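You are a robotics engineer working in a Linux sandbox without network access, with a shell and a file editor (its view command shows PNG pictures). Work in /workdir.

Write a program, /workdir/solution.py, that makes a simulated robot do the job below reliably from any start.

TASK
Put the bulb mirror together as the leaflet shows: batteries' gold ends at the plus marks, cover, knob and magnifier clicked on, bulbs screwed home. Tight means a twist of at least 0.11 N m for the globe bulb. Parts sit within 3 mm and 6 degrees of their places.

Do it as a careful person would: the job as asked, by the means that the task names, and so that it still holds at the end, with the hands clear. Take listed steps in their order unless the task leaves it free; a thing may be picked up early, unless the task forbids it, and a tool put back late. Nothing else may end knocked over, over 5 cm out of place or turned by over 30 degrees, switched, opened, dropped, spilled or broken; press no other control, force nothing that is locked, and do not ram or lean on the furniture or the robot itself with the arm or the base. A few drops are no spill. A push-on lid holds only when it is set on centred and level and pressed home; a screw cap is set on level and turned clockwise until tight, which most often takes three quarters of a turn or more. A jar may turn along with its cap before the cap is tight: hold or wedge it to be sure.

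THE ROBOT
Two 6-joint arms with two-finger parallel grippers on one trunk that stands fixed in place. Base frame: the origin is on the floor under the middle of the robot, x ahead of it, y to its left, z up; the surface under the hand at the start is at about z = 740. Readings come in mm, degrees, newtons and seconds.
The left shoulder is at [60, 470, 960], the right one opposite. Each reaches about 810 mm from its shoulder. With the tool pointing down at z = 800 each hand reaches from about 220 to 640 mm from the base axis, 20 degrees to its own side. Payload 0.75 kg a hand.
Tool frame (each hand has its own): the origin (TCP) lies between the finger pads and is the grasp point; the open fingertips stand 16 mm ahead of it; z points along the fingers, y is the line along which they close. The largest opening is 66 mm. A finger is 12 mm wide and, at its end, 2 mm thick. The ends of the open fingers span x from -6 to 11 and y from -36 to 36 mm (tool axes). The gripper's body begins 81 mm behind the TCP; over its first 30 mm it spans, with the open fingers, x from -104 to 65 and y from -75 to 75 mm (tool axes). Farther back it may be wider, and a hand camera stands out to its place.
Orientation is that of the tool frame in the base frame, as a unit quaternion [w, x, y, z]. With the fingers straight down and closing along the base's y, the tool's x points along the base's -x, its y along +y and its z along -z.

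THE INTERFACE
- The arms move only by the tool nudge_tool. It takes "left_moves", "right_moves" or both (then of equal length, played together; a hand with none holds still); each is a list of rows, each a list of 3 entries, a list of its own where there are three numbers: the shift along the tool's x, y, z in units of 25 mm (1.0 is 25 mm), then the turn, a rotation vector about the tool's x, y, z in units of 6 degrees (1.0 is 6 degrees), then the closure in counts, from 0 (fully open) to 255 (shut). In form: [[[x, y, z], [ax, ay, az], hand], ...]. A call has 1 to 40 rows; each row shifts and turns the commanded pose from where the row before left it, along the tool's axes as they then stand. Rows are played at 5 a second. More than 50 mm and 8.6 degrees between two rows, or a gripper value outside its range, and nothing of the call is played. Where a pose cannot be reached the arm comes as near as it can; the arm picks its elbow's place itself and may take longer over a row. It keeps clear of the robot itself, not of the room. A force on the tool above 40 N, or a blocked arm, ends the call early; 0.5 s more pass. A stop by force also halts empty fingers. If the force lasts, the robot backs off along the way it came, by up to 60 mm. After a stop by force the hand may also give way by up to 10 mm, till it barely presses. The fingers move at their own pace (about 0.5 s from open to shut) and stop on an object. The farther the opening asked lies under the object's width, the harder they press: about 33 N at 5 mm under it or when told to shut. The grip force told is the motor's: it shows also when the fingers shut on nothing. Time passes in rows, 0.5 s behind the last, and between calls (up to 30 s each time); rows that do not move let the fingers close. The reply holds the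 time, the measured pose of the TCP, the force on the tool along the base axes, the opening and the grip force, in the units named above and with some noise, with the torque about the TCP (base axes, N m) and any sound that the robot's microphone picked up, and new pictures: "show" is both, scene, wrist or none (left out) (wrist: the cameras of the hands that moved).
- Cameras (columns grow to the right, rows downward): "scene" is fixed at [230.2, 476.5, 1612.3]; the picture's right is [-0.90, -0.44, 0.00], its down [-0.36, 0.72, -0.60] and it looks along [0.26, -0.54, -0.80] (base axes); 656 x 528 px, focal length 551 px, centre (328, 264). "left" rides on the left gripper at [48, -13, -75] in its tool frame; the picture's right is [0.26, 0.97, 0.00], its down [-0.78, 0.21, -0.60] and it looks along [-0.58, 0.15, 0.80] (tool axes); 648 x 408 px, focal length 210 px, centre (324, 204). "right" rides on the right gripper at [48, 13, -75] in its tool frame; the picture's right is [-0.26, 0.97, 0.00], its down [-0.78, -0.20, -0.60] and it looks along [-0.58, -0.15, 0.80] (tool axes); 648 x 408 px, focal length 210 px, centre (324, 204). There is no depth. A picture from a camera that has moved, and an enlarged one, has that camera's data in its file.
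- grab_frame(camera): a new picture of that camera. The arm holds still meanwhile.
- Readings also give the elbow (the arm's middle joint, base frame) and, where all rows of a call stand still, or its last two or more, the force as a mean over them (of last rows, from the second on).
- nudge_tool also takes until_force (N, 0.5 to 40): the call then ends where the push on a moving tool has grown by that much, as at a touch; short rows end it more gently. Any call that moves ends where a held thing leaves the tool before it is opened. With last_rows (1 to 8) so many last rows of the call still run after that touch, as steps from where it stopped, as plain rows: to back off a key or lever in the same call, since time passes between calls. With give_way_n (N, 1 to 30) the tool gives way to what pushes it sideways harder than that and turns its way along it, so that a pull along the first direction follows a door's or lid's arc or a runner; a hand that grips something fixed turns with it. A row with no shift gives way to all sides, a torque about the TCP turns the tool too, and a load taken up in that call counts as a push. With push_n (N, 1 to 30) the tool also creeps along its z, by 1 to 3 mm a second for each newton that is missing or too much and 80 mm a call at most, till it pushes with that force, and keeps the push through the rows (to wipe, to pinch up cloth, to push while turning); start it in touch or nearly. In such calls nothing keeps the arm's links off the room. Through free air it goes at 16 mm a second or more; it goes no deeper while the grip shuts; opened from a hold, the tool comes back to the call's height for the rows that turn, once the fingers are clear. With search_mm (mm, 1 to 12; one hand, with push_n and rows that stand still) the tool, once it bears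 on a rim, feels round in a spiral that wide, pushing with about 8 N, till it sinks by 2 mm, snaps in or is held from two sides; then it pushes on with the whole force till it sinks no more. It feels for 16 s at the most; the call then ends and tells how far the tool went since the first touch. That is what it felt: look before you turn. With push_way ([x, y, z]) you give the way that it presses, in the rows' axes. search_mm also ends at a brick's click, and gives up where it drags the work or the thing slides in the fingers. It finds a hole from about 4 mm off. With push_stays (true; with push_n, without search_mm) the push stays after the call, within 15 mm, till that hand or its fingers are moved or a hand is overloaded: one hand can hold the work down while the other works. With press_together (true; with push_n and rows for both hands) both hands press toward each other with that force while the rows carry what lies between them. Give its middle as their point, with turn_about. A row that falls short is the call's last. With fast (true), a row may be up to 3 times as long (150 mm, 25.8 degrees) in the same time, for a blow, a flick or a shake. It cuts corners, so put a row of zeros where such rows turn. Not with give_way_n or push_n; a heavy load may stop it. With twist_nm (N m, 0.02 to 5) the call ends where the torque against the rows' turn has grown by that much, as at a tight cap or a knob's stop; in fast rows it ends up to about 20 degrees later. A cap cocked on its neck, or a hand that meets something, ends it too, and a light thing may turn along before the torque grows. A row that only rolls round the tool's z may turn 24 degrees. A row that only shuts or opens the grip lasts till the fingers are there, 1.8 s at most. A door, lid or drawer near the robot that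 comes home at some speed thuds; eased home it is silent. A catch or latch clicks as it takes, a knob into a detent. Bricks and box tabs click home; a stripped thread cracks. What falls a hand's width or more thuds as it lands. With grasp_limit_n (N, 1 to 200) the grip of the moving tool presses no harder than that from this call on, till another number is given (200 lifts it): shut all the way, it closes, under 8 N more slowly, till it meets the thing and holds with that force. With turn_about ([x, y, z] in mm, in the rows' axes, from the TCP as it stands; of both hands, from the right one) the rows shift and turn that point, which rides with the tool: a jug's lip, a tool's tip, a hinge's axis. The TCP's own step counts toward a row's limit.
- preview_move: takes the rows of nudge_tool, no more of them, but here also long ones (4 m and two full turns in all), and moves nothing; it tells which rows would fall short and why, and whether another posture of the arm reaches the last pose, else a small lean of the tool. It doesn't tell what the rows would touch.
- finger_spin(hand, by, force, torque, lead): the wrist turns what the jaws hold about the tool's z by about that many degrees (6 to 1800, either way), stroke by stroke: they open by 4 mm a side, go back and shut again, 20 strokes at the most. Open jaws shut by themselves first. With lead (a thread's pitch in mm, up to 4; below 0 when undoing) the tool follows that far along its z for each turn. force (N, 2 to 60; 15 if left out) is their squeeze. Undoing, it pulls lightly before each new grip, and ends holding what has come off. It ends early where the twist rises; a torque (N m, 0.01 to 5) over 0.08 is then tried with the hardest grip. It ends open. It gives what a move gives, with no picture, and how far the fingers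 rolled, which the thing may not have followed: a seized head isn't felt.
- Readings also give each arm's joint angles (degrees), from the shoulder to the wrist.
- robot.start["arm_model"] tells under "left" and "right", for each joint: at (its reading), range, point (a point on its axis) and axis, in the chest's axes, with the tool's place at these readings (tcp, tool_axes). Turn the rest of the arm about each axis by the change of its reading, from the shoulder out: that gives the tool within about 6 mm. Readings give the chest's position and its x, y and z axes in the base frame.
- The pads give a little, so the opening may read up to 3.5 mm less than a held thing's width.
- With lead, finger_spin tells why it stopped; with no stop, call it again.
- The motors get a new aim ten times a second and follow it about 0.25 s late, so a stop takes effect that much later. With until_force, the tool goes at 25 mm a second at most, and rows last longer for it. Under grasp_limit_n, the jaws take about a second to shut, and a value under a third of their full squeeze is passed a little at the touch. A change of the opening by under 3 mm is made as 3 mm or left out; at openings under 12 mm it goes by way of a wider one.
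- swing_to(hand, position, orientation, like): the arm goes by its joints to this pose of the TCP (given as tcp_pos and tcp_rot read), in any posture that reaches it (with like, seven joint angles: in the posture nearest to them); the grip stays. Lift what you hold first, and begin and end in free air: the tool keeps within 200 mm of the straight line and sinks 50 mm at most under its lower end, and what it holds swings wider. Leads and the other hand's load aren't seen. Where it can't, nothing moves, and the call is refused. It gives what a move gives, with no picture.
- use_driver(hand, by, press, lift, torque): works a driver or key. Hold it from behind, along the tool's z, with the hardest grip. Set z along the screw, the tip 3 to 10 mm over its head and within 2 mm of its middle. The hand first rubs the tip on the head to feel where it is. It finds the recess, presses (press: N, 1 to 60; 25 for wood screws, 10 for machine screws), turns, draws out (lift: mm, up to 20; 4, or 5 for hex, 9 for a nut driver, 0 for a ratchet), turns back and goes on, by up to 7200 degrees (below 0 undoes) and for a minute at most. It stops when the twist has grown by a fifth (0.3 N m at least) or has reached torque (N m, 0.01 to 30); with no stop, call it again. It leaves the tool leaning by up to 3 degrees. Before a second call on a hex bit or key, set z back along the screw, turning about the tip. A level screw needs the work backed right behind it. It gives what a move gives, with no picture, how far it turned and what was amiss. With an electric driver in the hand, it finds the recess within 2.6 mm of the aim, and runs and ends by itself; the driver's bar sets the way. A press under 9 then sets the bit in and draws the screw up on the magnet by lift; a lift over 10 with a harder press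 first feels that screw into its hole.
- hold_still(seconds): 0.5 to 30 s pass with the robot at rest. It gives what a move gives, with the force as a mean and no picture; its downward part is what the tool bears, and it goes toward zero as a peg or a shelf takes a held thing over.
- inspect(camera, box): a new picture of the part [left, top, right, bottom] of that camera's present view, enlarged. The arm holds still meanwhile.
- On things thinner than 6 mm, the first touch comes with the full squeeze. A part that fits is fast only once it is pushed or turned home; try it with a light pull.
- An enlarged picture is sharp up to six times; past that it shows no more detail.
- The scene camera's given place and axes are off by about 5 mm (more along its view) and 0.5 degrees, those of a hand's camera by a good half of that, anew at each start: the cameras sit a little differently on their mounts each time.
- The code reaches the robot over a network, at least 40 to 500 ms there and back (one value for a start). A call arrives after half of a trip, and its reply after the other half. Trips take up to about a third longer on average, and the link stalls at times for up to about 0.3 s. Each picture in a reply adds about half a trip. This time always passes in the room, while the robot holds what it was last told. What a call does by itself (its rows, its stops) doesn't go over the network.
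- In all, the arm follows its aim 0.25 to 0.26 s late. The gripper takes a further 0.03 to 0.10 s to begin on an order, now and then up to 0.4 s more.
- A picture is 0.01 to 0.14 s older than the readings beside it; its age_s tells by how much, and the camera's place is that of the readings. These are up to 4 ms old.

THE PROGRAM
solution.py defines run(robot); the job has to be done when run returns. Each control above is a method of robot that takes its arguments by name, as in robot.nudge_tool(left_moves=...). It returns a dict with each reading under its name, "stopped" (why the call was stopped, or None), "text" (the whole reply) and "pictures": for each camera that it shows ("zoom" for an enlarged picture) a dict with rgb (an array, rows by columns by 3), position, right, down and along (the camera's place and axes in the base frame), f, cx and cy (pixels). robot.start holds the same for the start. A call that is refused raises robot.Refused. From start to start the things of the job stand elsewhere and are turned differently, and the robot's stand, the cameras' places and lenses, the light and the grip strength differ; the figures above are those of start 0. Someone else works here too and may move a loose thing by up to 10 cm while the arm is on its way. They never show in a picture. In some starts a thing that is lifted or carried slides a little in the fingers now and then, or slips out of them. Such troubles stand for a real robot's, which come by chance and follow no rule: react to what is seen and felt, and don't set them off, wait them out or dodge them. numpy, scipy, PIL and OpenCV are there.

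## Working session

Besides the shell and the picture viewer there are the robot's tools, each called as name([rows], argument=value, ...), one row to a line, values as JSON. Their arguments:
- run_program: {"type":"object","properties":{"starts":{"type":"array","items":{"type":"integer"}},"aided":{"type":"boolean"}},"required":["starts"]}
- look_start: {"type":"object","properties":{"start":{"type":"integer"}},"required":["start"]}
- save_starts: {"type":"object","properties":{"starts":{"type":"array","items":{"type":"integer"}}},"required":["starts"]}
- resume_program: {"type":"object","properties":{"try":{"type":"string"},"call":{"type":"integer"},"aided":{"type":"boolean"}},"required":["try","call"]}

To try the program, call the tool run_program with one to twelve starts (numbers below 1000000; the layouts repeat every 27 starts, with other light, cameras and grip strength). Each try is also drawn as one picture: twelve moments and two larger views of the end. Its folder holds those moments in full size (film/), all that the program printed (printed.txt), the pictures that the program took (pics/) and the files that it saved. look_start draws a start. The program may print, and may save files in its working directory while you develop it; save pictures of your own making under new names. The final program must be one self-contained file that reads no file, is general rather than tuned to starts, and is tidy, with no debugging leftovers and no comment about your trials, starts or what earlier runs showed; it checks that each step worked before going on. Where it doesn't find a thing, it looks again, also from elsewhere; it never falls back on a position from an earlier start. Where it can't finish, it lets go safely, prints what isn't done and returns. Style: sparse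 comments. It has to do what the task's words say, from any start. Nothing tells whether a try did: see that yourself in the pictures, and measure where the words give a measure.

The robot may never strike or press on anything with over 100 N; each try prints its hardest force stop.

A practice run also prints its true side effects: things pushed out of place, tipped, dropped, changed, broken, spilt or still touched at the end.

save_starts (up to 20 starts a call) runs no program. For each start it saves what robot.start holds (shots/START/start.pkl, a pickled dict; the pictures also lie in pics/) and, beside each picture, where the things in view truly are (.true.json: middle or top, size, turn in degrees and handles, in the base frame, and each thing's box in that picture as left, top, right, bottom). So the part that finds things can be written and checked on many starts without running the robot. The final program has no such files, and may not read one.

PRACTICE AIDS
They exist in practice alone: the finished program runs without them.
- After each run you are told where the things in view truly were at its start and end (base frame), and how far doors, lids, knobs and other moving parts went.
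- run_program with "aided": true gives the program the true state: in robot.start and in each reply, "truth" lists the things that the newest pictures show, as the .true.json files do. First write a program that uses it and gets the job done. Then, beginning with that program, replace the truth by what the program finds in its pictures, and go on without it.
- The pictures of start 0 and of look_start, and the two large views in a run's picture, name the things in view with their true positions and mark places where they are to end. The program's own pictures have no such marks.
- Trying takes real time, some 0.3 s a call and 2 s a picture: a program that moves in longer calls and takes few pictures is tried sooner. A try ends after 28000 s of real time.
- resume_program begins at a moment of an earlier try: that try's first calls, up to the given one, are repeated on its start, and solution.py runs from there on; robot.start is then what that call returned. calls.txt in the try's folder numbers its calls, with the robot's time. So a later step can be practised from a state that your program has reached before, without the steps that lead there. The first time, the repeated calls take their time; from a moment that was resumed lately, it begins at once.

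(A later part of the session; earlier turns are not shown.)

```bash
cd /workdir && sed -n '/SURVEY/,$p' runs/019_start0/log.txt | grep -v "loose" | cut -c1-170 | head -130
```

```text
[21 82] SURVEY
[34 142] PULL_MIRROR right [451.9 -122.5 -113.9]
[36 153] mirror r share 0.90 hits 276 innov [0.1 0. 0.1 -0.5 -0. -0.1] M [528.7 -100.1 -89.9] true [525.0, -100.0, -90.0]
[39 158] settle x1 z 787.0 elbow 111 tilt 0 off [-0.4 0.3 0.8] F [-4.9 -2.9 0.9] w 44.1
[44 168] mirror r share 0.90 hits 268 innov [-0. -0. 3.2 -8. -7.3 -0.1] M [441.5 -113.1 -110.9] true [437.0, -112.0, -111.0]
[44 168] PULL_MIRROR right [408.3 -93.7 -97. ]
[46 173] mirror r share 0.91 hits 225 innov [-0.1 0. 0. 0.1 0. 0.2] M [441.7 -113.3 -110.8] true [437.0, -112.0, -111.0]
[50 179] settle x2 z 788.2 elbow 133 tilt 18 off [0.3 0.6 -1.6] F [6. 6.8 -1.6] w 43.8
[55 189] mirror r share 0.89 hits 219 innov [-0.1 0. -3. 2.1 -6.5 0.3] M [400.8 -97.3 -99. ] true [396.0, -96.0, -99.0]
[55 189] FETCH battery 2
[55 189] pickup battery 2 cost 0.9 left [351.4 132.9 746.7] tilt 5 q [-47. 49. 97. -8. 52. 125.]
[60 207] fit battery share 0.90 hits 107 change [-0. -0.1 0.5 0. -0.1 -0.1] true-est [-4.2 0.6 0.9] tilt 0/0
[60 207] pickup battery 2 cost 1.1 left [351.2 132.4 746.1] tilt 5 q [-47. 49. 97. -8. 52. 125.]
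[66 216] settle x3 z 758.6 elbow 97 tilt 5 off [-0.4 0. -0.5] F [0.3 -0.2 -1. ] w 29.9
[69 219] fit battery held share 0.89 hits 65 change [-0.1 -0.2 0.3 -0.5 0.1 0.9] true-est [-4.1 0.2 0.9] tilt 1/0
[69 219] INSERT left battery 2
[70 224] mirror l share 0.92 hits 259 innov [0. 0.1 -0.1 -0.2 -0.5 0.3] M [400.2 -97.1 -99.1] true [396.0, -96.0, -99.0]
[71 224] fit battery held share 0.92 hits 66 change [-0. -0. -0.2 0.2 -0. 0.1] true-est [-4.3 0.5 -0.1] tilt 1/0
[73 228] settle x1 z 791.0 elbow 128 tilt 5 off [-0.5 0.2 -0.9] F [-3.3 5.1 0.7] w 12.8
[75 231] bear6 from z 779.8 off [-0.6 0. -0.2] F [2.2 -3.2 7.3] w 12.8
[76 232] bear12 from z 779.6 off [-0.6 0.1 -3.2] F [9.1 -15.1 9.4] w 12.8
[77 233] text: nudge_tool heard: snap
[79 236] PRESS_HOME battery 2
[81 239] mirror l share 0.93 hits 355 innov [-0. -0. -0. -0.1 -0.2 0. ] M [400.1 -97. -99.1] true [396.0, -96.0, -99.0]
[82 239] fit battery share 0.86 hits 99 change [0.3 -0.1 0.4 -2.8 -0.6 4. ] true-est [-4.4 -2.3 -4. ] tilt 2/0
[82 239] FETCH battery 1
[82 239] pickup battery 1 cost 3.3 left [495. 73.3 746.5] tilt 15 q [-45. 66. 131. 11. 57. -55.]
[85 245] fit battery share 1.00 hits 111 change [-0. -0.1 -1.1 0.4 0.6 -0.4] true-est [-5.4 0.5 0.9] tilt 0/0
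[85 245] pickup battery 1 cost 3.5 left [496.4 72.5 746.1] tilt 20 q [-47. 65. 126. 17. 51. -61.]
[87 250] PRINT the battery has been moved; trying again
[87 250] FETCH battery 1
[87 250] SURVEY battery
[90 258] pickup battery 1 cost 6.4 left [559.9 37.2 746.9] tilt 26 q [-43. 73. 142. 9. 46. -45.]
[93 263] fit battery share 1.00 hits 105 change [-0. -0.1 -0.7 -0.4 0.1 0.6] true-est [-5.5 0.5 0.7] tilt 115/0
[93 263] pickup battery 1 cost 7.1 left [562.5 36.5 746.3] tilt 26 q [-42. 74. 143. 8. 46. -43.]
[99 273] settle x3 z 759.4 elbow 143 tilt 26 off [1.7 1.1 1.8] F [-5.1 4.9 2.7] w 29.6
[102 276] fit battery held share 0.85 hits 50 change [-0. 0.4 -0.2 -1.1 0.2 1.9] true-est [-4.2 0.7 -0.1] tilt 117/1
[102 276] INSERT left battery 1
[103 282] mirror l share 0.92 hits 183 innov [-0.1 0.1 -0.1 0.4 -0.2 0.1] M [400.1 -97.4 -99.2] true [396.0, -96.0, -99.0]
[104 282] fit battery held share 0.90 hits 54 change [0. -0.3 0.1 0.1 -0. 0.1] true-est [-4.3 0.6 0.3] tilt 124/8
[110 290] settle x5 z 791.0 elbow 124 tilt 25 off [-0.1 -0.6 2.6] F [-2.3 4.4 -0.6] w 12.8
[112 293] bear6 from z 778.9 off [-0.7 0.1 -1.4] F [5. -13.2 3.9] w 12.8
[113 294] text: nudge_tool heard: snap
[113 294] bear12 from z 777.4 off [-1.1 1.5 -2.9] F [6.5 -14.4 13.5] w 13.0
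[116 298] PRESS_HOME battery 1
[118 302] mirror l share 0.89 hits 237 innov [-0.1 0. -0.1 -1.1 -1.3 0.1] M [399.3 -96.2 -99.4] true [395.0, -95.0, -99.0]
[119 302] fit battery share 0.78 hits 82 change [0. -1.8 0.4 -0.6 -0.6 -1.3] true-est [-3.3 0.1 0.3] tilt 124/2
[119 302] FETCH cover
[119 302] pickup cover cost 1.8 left [442.7 219.2 757.4] tilt 12 q [-29. 45. 90. -17. 39. 54.]
[122 307] fit cover share 0.93 hits 148 change [-0.1 -0.2 -0. -0. -0. 0.9] true-est [-4.8 0.7 -0.1] tilt 0/0
[122 307] pickup cover cost 1.3 left [441.8 218.3 759.1] tilt 12 q [-29. 45. 90. -16. 39. 54.]
[128 316] settle x3 z 769.1 elbow 90 tilt 12 off [-0.2 1. -0.7] F [0.8 -0.5 0.7] w 44.7
[131 320] fit cover held share 0.95 hits 112 change [-0.2 0.2 0.1 -0.4 0.1 -1. ] true-est [-4.2 0.3 1. ] tilt 1/1
[131 320] INSERT left cover
[132 324] mirror l share 0.89 hits 163 innov [0.1 -0. -0. -0.3 0. -0.2] M [399.3 -95.8 -99.4] true [395.0, -95.0, -99.0]
[133 324] fit cover held share 0.85 hits 101 change [0.3 0. 0.1 -0.2 0.2 -0.4] true-est [-4.2 0.5 0.6] tilt 1/1
[138 330] settle x4 z 800.0 elbow 129 tilt 12 off [0.4 0.3 0.5] F [-1.7 3.6 -0.8] w 28.1
[140 334] bear6 from z 779.7 off [-0.6 0.7 -1.1] F [3.8 -4.4 15.2] w 28.1
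[141 335] text: nudge_tool heard: snap
[141 335] bear12 from z 778.5 off [-0.2 0.6 -0.5] F [5.7 -9.4 17.9] w 28.1
[144 338] PRESS_HOME cover
[146 342] mirror l share 0.93 hits 294 innov [0. -0. -0.1 -0.6 -0.4 0.2] M [398.9 -95. -99.5] true [395.0, -94.0, -99.0]
[147 342] fit cover share 0.98 hits 157 change [-0.8 0. 0.2 0.1 0.3 -1.9] true-est [-4.4 0.4 0.9] tilt 0/1
[147 342] FETCH knob
[147 342] pickup knob cost 0.3 right [390.4 -294.4 749.8] tilt 4 q [27. 37. 73. 5. 34. -14.]
[151 352] fit knob share 0.76 hits 103 change [-0. 0.1 -0. 0.6 0.4 -1.5] true-est [-5.6 0.7 0.9] tilt 0/0
[151 352] pickup knob cost 0.3 right [391.6 -294.7 749.1] tilt 4 q [26. 38. 74. 5. 34. -14.]
[157 362] settle x3 z 760.5 elbow 74 tilt 4 off [0.4 0.7 1.5] F [-1.1 -0.6 1.1] w 43.8
[160 366] fit knob held share 0.86 hits 70 change [-0.9 1.5 -0. -0.1 -0.2 0.6] true-est [-4.6 0.6 0.5] tilt 1/1
[160 366] INSERT right knob
[161 369] mirror r share 0.91 hits 174 innov [-0. 0. 0.1 -0.1 0.6 0.1] M [399.5 -95.1 -99.4] true [395.0, -94.0, -99.0]
[162 369] fit knob held share 0.89 hits 73 change [0.3 -0.2 0. -0.4 -0. 0.9] true-est [-4.1 1. -0.7] tilt 3/1
[167 377] settle x4 z 787.5 elbow 75 tilt 6 off [-0.3 0.1 -0.6] F [-0.9 -0.8 1. ] w 26.7
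[169 379] bear6 from z 778.0 off [-0.8 -0.6 -1.3] F [6.4 3.3 0.1] w 26.7
[170 380] bear12 from z 776.7 off [-1. -1.2 -1.2] F [7. 6.8 6.5] w 26.7
[173 384] PRESS_HOME knob
[176 389] settle x1 z 790.5 elbow 75 tilt 6 off [0.6 0.9 0.1] F [0. -0.6 1.6] w 0.0
[178 391] bear8 from z 782.6 off [-1.6 -1.3 -1.2] F [2.5 2. 7. ] w 0.0
[179 392] bear14 from z 781.4 off [-1.9 -1.6 -0.3] F [4.4 5.4 15.6] w 0.0
[180 394] bear19 from z 781.1 off [-1.7 -1.6 -0.1] F [4.7 4.4 27.2] w 0.0
[181 394] text: nudge_tool heard: snap
[181 394] bear24 from z 781.0 off [-1.3 -1.6 -0.5] F [8.8 7.3 27.4] w 0.0
[184 400] mirror r share 0.93 hits 275 innov [-0. -0.1 -0. 0.2 -0.2 0. ] M [399.4 -95.2 -99.4] true [395.0, -94.0, -99.0]
[185 400] fit knob share 0.74 hits 93 change [-1. -1.7 0.1 0.2 0. -1.2] true-est [-4.6 1.3 -0.3] tilt 0/2
[185 400] FETCH magnifier
[185 400] pickup magnifier cost 0.0 right [510.3 -520.5 758.5] tilt 0 q [-7. 48. 98. 3. 51. -36.]
[188 406] fit magnifier share 0.79 hits 184 change [-0.1 0.1 0. 0.4 0.3 0.2] true-est [-5.3 0.9 0.2] tilt 0/0
[188 406] pickup magnifier cost 0.0 right [511.3 -521.9 758.8] tilt 0 q [-7. 48. 98. 3. 51. -36.]
[193 414] settle x2 z 768.8 elbow 98 tilt 0 off [0.2 -0.2 -0.9] F [4.1 0.2 -1.3] w 66.1
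[196 418] fit magnifier held share 0.75 hits 141 change [0.5 -0.8 0.1 0.6 0.2 -0.3] true-est [-6.1 0.7 0.7] tilt 0/1
[196 418] INSERT right magnifier
[197 423] mirror r share 0.77 hits 243 innov [-0.1 -0. 0. 0.2 0.2 -0.1] M [399.6 -95.4 -99.4] true [395.0, -94.0, -99.0]
[198 423] fit magnifier held share 0.72 hits 134 change [0. 1.2 -0. -0.3 -0.1 1.5] true-est [-4.9 1.2 0.3] tilt 1/2
[204 431] settle x5 z 792.0 elbow 100 tilt 1 off [-0.2 -0.6 -1.7] F [1.2 1.8 -2.1] w 53.6
[206 434] bear6 from z 781.3 off [-0.6 -0.6 -0.7] F [5.9 4. 12.7] w 53.6
[207 435] bear12 from z 780.7 off [-0.4 -0.6 -0.2] F [5.8 7.2 17.3] w 53.6
[210 439] PRESS_HOME magnifier
[213 443] settle x1 z 795.0 elbow 100 tilt 1 off [-0.3 -0.2 1.4] F [-2. -2.5 1.8] w 0.0
[215 446] bear8 from z 787.6 off [-2. -0.2 -0.5] F [2.6 3.1 13.5] w 0.0
[216 447] bear14 from z 787.1 off [-1.9 -0.4 -0.1] F [5.1 4.3 18. ] w 0.0
[217 448] text: nudge_tool heard: snap
[217 448] bear19 from z 787.0 off [-1.9 -0.3 -1. ] F [8. 8. 25.7] w 0.0
[220 454] mirror r share 0.78 hits 257 innov [-0. 0. 0. -0.1 -0. 0.1] M [399.5 -95.3 -99.4] true [395.0, -94.0, -99.0]
[221 454] fit magnifier share 0.64 hits 136 change [-1. -1.6 0. -0.1 0.2 -1.4] true-est [-4.7 1.1 0.4] tilt 0/2
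[221 454] PULL_MIRROR right [402.5 -167.2 -86.4]
[223 460] mirror r share 0.91 hits 233 innov [0.1 0. 0.1 -0.1 -0.6 0.1] M [398.8 -95.3 -99.4] true [395.0, -94.0, -99.0]
[226 465] settle x1 z 787.0 elbow 80 tilt 0 off [-0.2 0.4 -0.6] F [0. -0.6 2.1] w 44.1
[228 470] text: nudge_tool stopped in row 11 (right hand): the held thing left the tool
[233 477] mirror r share 0.88 hits 203 innov [0.1 0. -4.3 -26.8 -3.8 0.1] M [401.6 -125.8 -95.3] true [398.0, -124.0, -95.0]
[233 477] FETCH left bulb 1
[233 477] pickup left bulb 1 cost 1.1 left [591.1 152.8 787.5] tilt 28 q [-30. 58. 119. -2. 35. -3.]
[237 490] fit bulb share 0.79 hits 120 change [-0.6 1.1 0. 0.6 -0.3 -0.8] true-est [-5.5 2. -0.1] tilt 0/1
[237 490] pickup left bulb 1 cost 1.2 left [592.5 150.3 786.6] tilt 29 q [-30. 59. 119. -4. 33. -2.]
[243 499] settle x3 z 795.7 elbow 118 tilt 29 off [-1.9 0.2 -1.5] F [-0.8 0.8 1.2] w 51.0
[246 503] fit bulb held share 0.60 hits 83 change [1.4 -0.9 -1.1 0.7 -0.2 -0.4] true-est [-5.9 2.1 0.5] tilt 1/1
[246 503] INSERT left left bulb 1
[247 507] mirror l share 0.92 hits 175 innov [0.1 -0. -0.1 -0.1 0.8 -0.4] M [402.1 -125.8 -95.3] true [398.0, -124.0, -95.0]
[248 507] fit bulb held share 0.77 hits 106 change [0.8 1. 0.4 0.2 -0.7 -0.1] true-est [-5.1 2.6 0.9] tilt 1/2
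[254 515] settle x5 z 787.0 elbow 134 tilt 29 off [2.3 -1.8 3.6] F [-3.2 3.4 -2.1] w 36.0
[256 518] bear2 from z 773.9 off [0.3 -0.2 -0.1] F [4.4 -3.4 8.5] w 36.0
[259 522] SCREW_HOME left bulb 1
[262 534] mirror r share 0.88 hits 132 innov [0. 0. 0.4 -1. -0.9 -0.3] M [401.5 -124.9 -95. ] true [397.0, -123.0, -95.0]
[263 534] fit bulb share 0.92 hits 103 change [-0.1 -0.1 -0.1 -0.3 -0.6 3.9] true-est [-4.9 1.9 0.1] tilt 0/0
[268 549] rolled 299 of 300 twist 0.05 g 6.2 tilt 16
[273 561] rolled 299 of 300 twist 0.05 g 7.5 tilt 16
[279 577] rolled 300 of 300 twist 0.04 g 7.4 tilt 16
[285 592] text: nudge_tool stopped in row 15 (right hand): the torque grew by the amount asked
[285 592] rolled 196 of 300 twist -0.18 g 8.3 tilt 16
[292 602] text: nudge_tool stopped in row 6 (right hand): the torque grew by the amount asked
[292 602] rolled 17 of 36 twist -0.21 g 18.4 tilt 16
```

```bash
cd /workdir; cat build.sh; wc -l src/*.py | grep -v state0; ls runs | tail -20
```

```text
#!/bin/bash
# usage: build.sh dev ['resume=("018_start0",98), stop=lambda job: ...'] | exp [name] | final
cd /workdir
case $1 in
 exp) cat src/[a-w]_*.py src/dev.py src/${2:-exp}.py > solution.py;;
 dev) (cat src/[a-w]_*.py src/dev.py; printf 'def run(robot):\n    dev_run(robot, %s)\n' "$2") > solution.py;;
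 final) cat src/[a-w]_*.py > solution.py;;
esac
python -c "import ast;ast.parse(open('solution.py').read())"
    85 src/a_geom.py
   284 src/b_view.py
   133 src/c_models.py
   148 src/c_parts.py
   237 src/d_arm.py
   121 src/dev.py
   161 src/e_rig.py
    34 src/exp.py
   166 src/f_bench.py
   251 src/g_plan.py
   403 src/h_job.py
  2024 total
013_start23
014_start0
015_start0
016_start1
016_start11
016_start13
016_start16
016_start19
016_start2
016_start22
016_start25
016_start3
016_start4
016_start7
016_start8
017_start0
018_start0
019_start0
019_start7
019_start8
```

```bash
cd /workdir; cat src/h_job.py
```

```text
# ---------------------------------------------------------------- the job

# How high over its seat a part passes clear, and how low it has to come to count as having entered.
CLEAR_AT = {BATTERY: 15, COVER: 20, KNOB: 11, MAGNIFIER: 11, BULB: 12}
ENTERED_AT = {BATTERY: 7, COVER: 6, KNOB: 5, MAGNIFIER: 5, BULB: 4}
THREAD_PITCH, STROKE = 2.8, 300


class Job:
    def __init__(self, robot):
        self.rig = Rig(robot)
        self.arms, self.bench = self.rig.arms, Bench(self.rig)
        self.planner = Planner(self.bench)
        self.parking = {arm: self.rig.parking_place(arm) for arm in self.arms}
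        self.mirror_known, self.in_reach_for, self.worker = False, None, self.rig.right

    # moving and looking

    def park(self, arms):
        for arm in arms:
            if norm((self.parking[arm] - arm.frame)[:3, 3]) > 30:
                arm.travel(self.parking[arm], self.bench.relief())

    def move(self, arm, goal, **options):
        self.park([other for other in self.arms if other is not arm])
        self.worker = arm
        return arm.travel(goal, self.bench.relief(), **options)

    def look_from(self, arm, goal):
        return self.rig.look(arm, self.move(arm, goal, rest=2, show="wrist"))

    def look_at(self, arm, tool, away=80):
        """Looks from a little way back of a tool pose."""
        frames = np.array([shift(0, 0, away * up) @ tool @ shift(0, 0, -away * back)
                           for back, up in ((0.85, 0.2), (0.6, 0.45), (0.3, 0.7), (0, 0.9), (0, 0.55))])
        cost = effort(arm, frames, self.bench.relief(), arm.width)
        return self.look_from(arm, frames[(cost + 0.7 * np.arange(5) - 50 * (np.arange(5) == 4) * (cost.min() >= HOPELESS)).argmin()])

    def find_mirror(self):
        """Looks for the mirror anywhere on the table, from above and then from each hand."""
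        rig = self.rig
        self.park(self.arms)
        for arm in (None, *self.arms):
            view = self.look_from(arm, arm.pointing([380, arm.sign * 120, 1030], -EZ)) if arm else rig.overview()
            for guess, _ in sweep(view, mirror_probes(view), MIRROR_TOP, range(0, 360, 10))[:2]:
                rig.expect_mirror(guess, 12)
                close = rig.look(arm) if arm else rig.zoom(None, apply(guess, box((-175, 175), (-140, 140), (0,))))
                close.hide_all(self.bench.fitted_pieces())
                if rig.fit_mirror(close) is not None:
                    self.mirror_known, self.in_reach_for = True, None
                    return
        raise Trouble("the mirror was not found")

    def sight_mirror(self, view):
        view.hide_all(self.bench.fitted_pieces(), 4)
        for doubt in (1.5, 12):
            self.rig.doubt_mirror(doubt)
            if self.rig.fit_mirror(view) is not None:
                return
        self.mirror_known = False
        raise Trouble("the mirror is not where it was")

    def calibrate(self, arm):
        rig, mounts, good = self.rig, [], 0
        for roll, distance in [(0, 290), (60, 220), (130, 220), (0, 195), (-60, 220), (-130, 220), (-30, 250), (30, 250), (0, 270)]:
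            frames, fault = rig.viewpoints(arm, apply(rig.mirror, FRAME_EDGE[0][::4]), distance, roll, 20)
            places = frames[:, :3, 3] - rig.mirror[:3, 3]
            fault += 9 * ((places[:, 0] > 10) | (places[:, 2] < 80))
            reply = self.move(arm, frames[fault.argmin()], rest=2, show="wrist")
            mount, share = mount_by_fingers(arm, rig.hand_view(arm, reply["pictures"][arm.side], masked=False))
            if share > 0.6:
                mounts.append(step_of(inv(arm.given_mount) @ mount))
                arm.mount = arm.given_mount @ moved(np.median(mounts, axis=0))
            good += rig.fit_mirror(rig.look(arm, reply)) is not None
            if good == 6:
                break
        if good < 3 or not mounts:
            self.mirror_known = False
            raise Trouble(f"the {arm.side} hand's camera could not be calibrated")
        arm.calibrated = True

    def loose(self, kind):
        return [part for part in self.bench.loose if part.kind is kind]

    def survey(self, kind=None):
        """Looks the table over: all of it, or till a part of this kind is found."""
        self.bench.sharpness[:] = 0
        for arm in sorted(self.arms, key=lambda arm: arm is not self.worker):
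            arm.grip(OPENING)
            for _ in range(4):
                gain, frame = self.planner.lookout(arm)
                if gain < 0.03 or self.loose(kind):
                    break
                self.bench.observe(self.look_from(arm, frame))
        if not self.loose(kind):
            self.park(self.arms)
            self.bench.observe(self.rig.overview())
        self.bench.chart()

    def search_mirror_top(self):
        for arm in self.arms:
            arm.grip(OPENING)
            frames, fault = self.rig.viewpoints(arm, apply(self.rig.mirror, FRAME_EDGE[0][::4]), 240)
            view = self.look_from(arm, frames[(fault + 9 * (frames[:, 2, 3] < MIRROR_TOP + 90)).argmin()])
            self.sight_mirror(view)
            self.bench.observe(view, on_mirror=True)

    def close_fit(self, arm, kind, guess, slack, hidden=()):
        """Fits a part in an enlarged picture. Gives the fit and the tool's pose."""
        view = self.rig.zoom(arm, apply(guess, kind.hull + 9 * unit(kind.hull)))
        view.hide_all(hidden)
        fits = [kind.fit([view], guess, slack, start) for start in (guess, kind.seek(view, guess, slack))]
        return max(fits, key=lambda fit: fit.share), view.tool

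    def view_load(self, arm, turn, slip):
        """Measures how the part sits in the hand."""
        load = arm.load
        askew = turn if load.kind is BULB else 1.0
        axes = np.kron(np.eye(2), load.pose[:3, :3])
        slack = axes.T @ spread_of([askew, turn, askew, slip, 0.3, slip]) @ axes
        fit, tool = self.close_fit(arm, load.kind, arm.frame @ load.pose, slack)
        if fit.share > 0.5:
            load.pose = inv(tool) @ fit.pose

    # handling

    def grab(self, arm, grasp, width):
        """Comes down round a thing and grips it."""
        opening = arm.width
        arm.go(shift(0, 0, 5) @ grasp, learn=False)
        if (arm.frame - grasp)[2, 3] < 10:
            arm.settle(grasp, within=1.2, tries=3)
        if (arm.frame - grasp)[2, 3] < 3.5:
            arm.grip(0, grasp_limit_n=200)
            if abs(arm.width - width) < 3.5:
                return
            arm.grip(opening)
        arm.rise(35)
        raise Trouble(f"the {arm.side} hand missed its grip")

    def pull_mirror(self, arm, tools, _):
        """Slides the mirror over the table by one of its empty sockets."""
        tools = inv(self.rig.mirror) @ tools
        before = self.rig.mirror
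        arm.grip(gape(KNOB))
        self.sight_mirror(self.look_at(arm, before @ tools[0]))
        if norm((self.rig.mirror - before)[:3, 3]) > 10:
            return
        tools = self.rig.mirror @ tools
        self.move(arm, shift(0, 0, 25) @ tools[0])
        self.grab(arm, tools[0], 24)
        start, path = arm.frame, arm.joints_for(tools[1:])
        drag = 8 * unit((tools[-1] - tools[0])[:3, 3])
        ahead = np.array([min(1, n / 4) * arm.torques(q, (0, 0, 0), drag) / STIFFNESS for n, q in enumerate(path, 1)])
        arm.follow(path, learn=False, ahead=ahead)
        arm.relax()
        arm.grip(gape(KNOB))
        self.rig.expect_mirror(arm.frame @ inv(start) @ self.rig.mirror, 10)
        self.sight_mirror(self.look_at(arm, arm.frame))

    def fetch(self, step, seat):
        kind, bench = seat.kind, self.bench
        if not self.loose(kind):
            self.survey(kind)
        if not self.loose(kind):
            self.search_mirror_top()
        if not self.loose(kind):
            raise Trouble(f"no {kind.name} was found")
        cost, arm, part, grasp = self.planner.pickup(seat, self.loose(kind), self.arms)
        pull = cost > 11 and bench.wanted(BULB) and self.planner.pull_aside(step, seat, self.loose(kind), cost)
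        if pull:
            return self.pull_mirror(*pull)
        if cost >= HOPELESS:
            raise Trouble(f"no {kind.name} can be reached")
        arm.grip(OPENING)
        place = part.place
        bench.observe(self.look_at(arm, grasp), bench.on_mirror(place))
        if part not in bench.loose or part.kind is not kind or norm(part.place - place) > 25:
            return
        try:
            self.pick_up(arm, part, seat)
        except Trouble:
            if part in bench.loose and len(part.failed_grasps) > 2:
                bench.loose.remove(part)
            raise

    def pick_up(self, arm, part, seat):
        kind, bench = part.kind, self.bench
        others = [apply(other.pose, points) for other in bench.loose if other is not part for points, _ in other.kind.pieces]
        fit, _ = self.close_fit(arm, kind, part.pose, rest_slack(kind, part.pose), others)
        if fit.share < 0.45:
            bench.loose.remove(part)
            raise Trouble(f"the {kind.name} is not where it was")
        part.pose = fit.pose
        cost, _, _, grasp = self.planner.pickup(seat, [part], [arm])
        part.failed_grasps.append(grasp)
        if cost >= HOPELESS:
            raise Trouble(f"the {kind.name} cannot be reached")
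        arm.grip(gape(kind))
        view = self.look_from(arm, shift(0, 0, 30) @ grasp)
        if bench.is_gone(part, view):
            bench.loose.remove(part)
            raise Trouble(f"the {kind.name} has been moved")
        self.grab(arm, grasp, kind.width)
        held = inv(grasp) @ upright(part)
        held[[0, 2], 3] = (inv(arm.frame) @ part.pose)[[0, 2], 3]
        bench.loose.remove(part)
        arm.load = Part(kind, held)
        arm.rise(35, rest=2)
        self.view_load(arm, 10 if kind is BULB else 3, 2)

    def lay_down(self, arm, tool):
        load = arm.load
        self.move(arm, shift(0, 0, 10) @ tool)
        arm.go(tool, pace=4, learn=False)
        arm.let_go(gape(load.kind))
        self.bench.loose.append(Part(load.kind, arm.frame @ load.pose))
        arm.rise(35)

    def insert(self, arm, seat):
        """Sets the held part into its seat, or lays it down to be taken in a better way."""
        kind, load = seat.kind, arm.load

        def plan():
            cost, frames = self.planner.fitting(arm, seat, load.pose[None], self.bench.relief())
            return cost[0] + 3 * len(load.failed_grasps), frames[0]

        cost, goal = plan()
        if cost > 5:
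            other, spot = self.planner.laying(arm, seat)
            if other < cost or cost >= HOPELESS:
                return self.lay_down(arm, spot)
        self.sight_mirror(self.look_at(arm, goal, 65))
        self.view_load(arm, 6, 2.5)
        cost, goal = plan()
        if cost >= HOPELESS:
            return
        point = apply(load.pose, BULB_TIP * (kind is BULB))

        def height():
            return (apply(arm.frame, point) - apply(goal, point))[2]

        self.move(arm, shift(0, 0, CLEAR_AT[kind] + 5) @ goal)
        arm.settle(shift(0, 0, CLEAR_AT[kind]) @ goal, point)
        arm.clicked = False
        arm.go(goal, pace=4, learn=False)
        arm.bear(shift(0, 0, height()) @ goal, point, 2 if kind is BULB else 6)
        if height() > ENTERED_AT[kind] and not arm.clicked:
            arm.nudge(arm.still(3), push_n=5 if kind is BULB else 10, search_mm=5, push_way=(-arm.frame[2, :3]).tolist())
            arm.forget_aim()
        if height() > ENTERED_AT[kind] and not arm.clicked:
            load.failed_grasps.append(goal)
            arm.rise(25)
            raise Trouble(f"{seat.name} did not enter")
        if kind is not BULB and not arm.clicked:
            arm.bear(shift(0, 0, height()) @ goal, point, 12)
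        arm.relax()
        arm.let_go(kind.width + 10)
        seat.filled, seat.clicked, seat.tool = True, arm.clicked, inv(self.rig.mirror) @ goal
        seat.arm = arm
        arm.rise(25)

    def inspect_seat(self, arm, seat, tool):
        """How far the part in this seat is off its place. One that is not in it is taken for loose again."""
        arm.grip(OPENING)
        self.sight_mirror(self.look_at(arm, tool, 65))
        kind, place = seat.kind, self.rig.mirror @ seat.pose
        guess = shift(0, 0, LOOSE_FIT / 2 if kind is BULB else 1) @ place
        fit, _ = self.close_fit(arm, kind, guess, (3, 3, 2, 1.5, 1.5, 4), self.bench.fitted_pieces(but=seat) * (kind is BULB))
        miss = (inv(place) @ fit.pose)[:3, 3]
        if not seat.clicked and (fit.share < 0.4 or norm(miss[:2]) > 5):
            seat.filled = False
            if fit.share >= 0.4:
                self.bench.loose.append(Part(kind, fit.pose))
            raise Trouble(f"{seat.name} is not in its seat")
        return miss

    def press_home(self, seat):
        arm, kind = seat.arm, seat.kind
        if not seat.clicked:
            top = self.rig.mirror @ seat.pose @ shift(0, 0, kind.hull[:, 2].max())
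            tool = pose((self.rig.mirror @ seat.tool)[:3, :3], top[:3, 3]) @ shift(-FINGERTIP)
            arm.grip(0)
            self.move(arm, shift(0, 0, 12) @ tool)
            arm.settle(shift(0, 0, 8) @ tool, FINGERTIP, 1.2, 2)
            arm.go(tool, pace=4, learn=False)
            arm.clicked = False
            for force in (8, 14, 19, 24):
                if arm.bear(shift(0, 0, (arm.frame - tool)[2, 3]) @ tool, FINGERTIP, force)["stopped"] or arm.clicked:
                    break
            seat.clicked = arm.clicked
            arm.rise(25)
        miss = self.inspect_seat(arm, seat, self.rig.mirror @ seat.tool)
        seat.presses += 1
        seat.done = seat.clicked or (seat.presses > 1 and norm(miss) < 2)
        if not seat.done:
            raise Trouble(f"{seat.name} did not click")

    def screw_home(self, seat):
        """Rolls the bulb down with a light grip, stroke by stroke, and tightens it."""
        arm, way = self.planner.screwing(seat)

        def tool(roll, height):
            return arm.pointing(apply(self.rig.mirror @ seat.pose, height * EZ), way, roll) @ shift(0, 0, -9)

        def take(roll, height, force):
            arm.renew_aim()
            if abs(roll - arm.q[5]) > 3:
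                arm.roll(roll - arm.q[5])
            arm.settle(tool(roll, height), within=1.5, tries=2)
            arm.grip(0, grasp_limit_n=force)
            if abs(arm.width - BULB.width) > 3.5:
                raise Trouble(f"{seat.name} could not be gripped")

        def tighten():
            # With the closing line in the plane of the tool's lean, the pads add no twist of their own.
            roll = max(range(-140, 111, 10), key=lambda roll: abs(tool(roll + 18, 0)[2, 1]) - abs(roll - arm.q[5]) / 4000)
            take(roll, 0, 20)
            stop = arm.roll(36, pace=4, rest=3, twist_nm=0.33)["stopped"]
            tight = "torque" in stop if stop else -arm.read("wrist_torque") @ arm.frame[:3, 2] > 0.22
            arm.grip(48)
            return tight

        first = -STROKE / 2
        height = np.clip(self.inspect_seat(arm, seat, tool(-60, LOOSE_FIT))[2], 0, LOOSE_FIT)
        arm.grip(48)
        self.move(arm, tool(first, height + 5))
        for _ in range(8):
            take(first, max(height - 1, 0), 9)
            stop = arm.roll(STROKE, 24 if height > 2.5 else 14, twist_nm=0.07 + 0.1 * norm(way[:2]))["stopped"]
            height -= THREAD_PITCH * (arm.q[5] - first) / 360
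            arm.grip(48)
            if (stop or height < -1) and tighten():
                seat.done = self.inspect_seat(arm, seat, tool(np.clip(arm.q[5], -90, 90), 0))[2] < 3.5
                break
        if not seat.done:
            raise Trouble(f"{seat.name} did not screw home")

    # the order of work

    def advance(self, step):
        """Does the next thing that this step needs."""
        if not self.mirror_known:
            return self.find_mirror()
        for arm in self.arms:
            if not arm.calibrated:
                return self.calibrate(arm)
        if not self.bench.charted:
            return self.survey()
        seat = max((seat for seat in step if not seat.done),
                   key=lambda seat: (seat.filled, self.planner.stretch(self.planner.entry(seat)[:3, 3]).min()))
        if seat.filled:
            return self.screw_home(seat) if seat.kind is BULB else self.press_home(seat)
        if self.worker.load:
            return self.insert(self.worker, seat)
        pull = self.in_reach_for is not step and self.planner.pull_into_reach(step)
        if pull:
            return self.pull_mirror(*pull)
        self.in_reach_for = step
        return self.fetch(step, seat)

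    def complete(self, step):
        troubles = 0
        for _ in range(20 + 15 * len(step)):
            if all(seat.done for seat in step) or troubles > 6 + 3 * len(step):
                break
            try:
                self.advance(step)
            except (Trouble, self.rig.robot.Refused) as trouble:
                print(f"{trouble}; trying again")
                troubles += 1
                self.free_hands()
        return all(seat.done for seat in step)

    def free_hands(self):
        for arm in self.arms:
            if arm.closure == 255 and not arm.load:
                arm.grip(arm.width + 12)

    def withdraw(self):
        for arm in sorted(self.arms, key=lambda arm: arm is not self.worker):
            for _ in range(3):
                try:
                    if arm.load:
                        self.lay_down(arm, self.planner.laying(arm)[1])
                    self.park([arm])
                    break
                except (Trouble, self.rig.robot.Refused) as trouble:
                    print(trouble)

    def work(self):
        for step in self.bench.steps:
            if not self.complete(step):
                break
        self.withdraw()
        left = [seat.name for seat in self.bench.seats if not seat.done]
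        print("Not done: " + ", ".join(left) if left else "The bulb mirror is put together.")


def run(robot):
    Job(robot).work()
```

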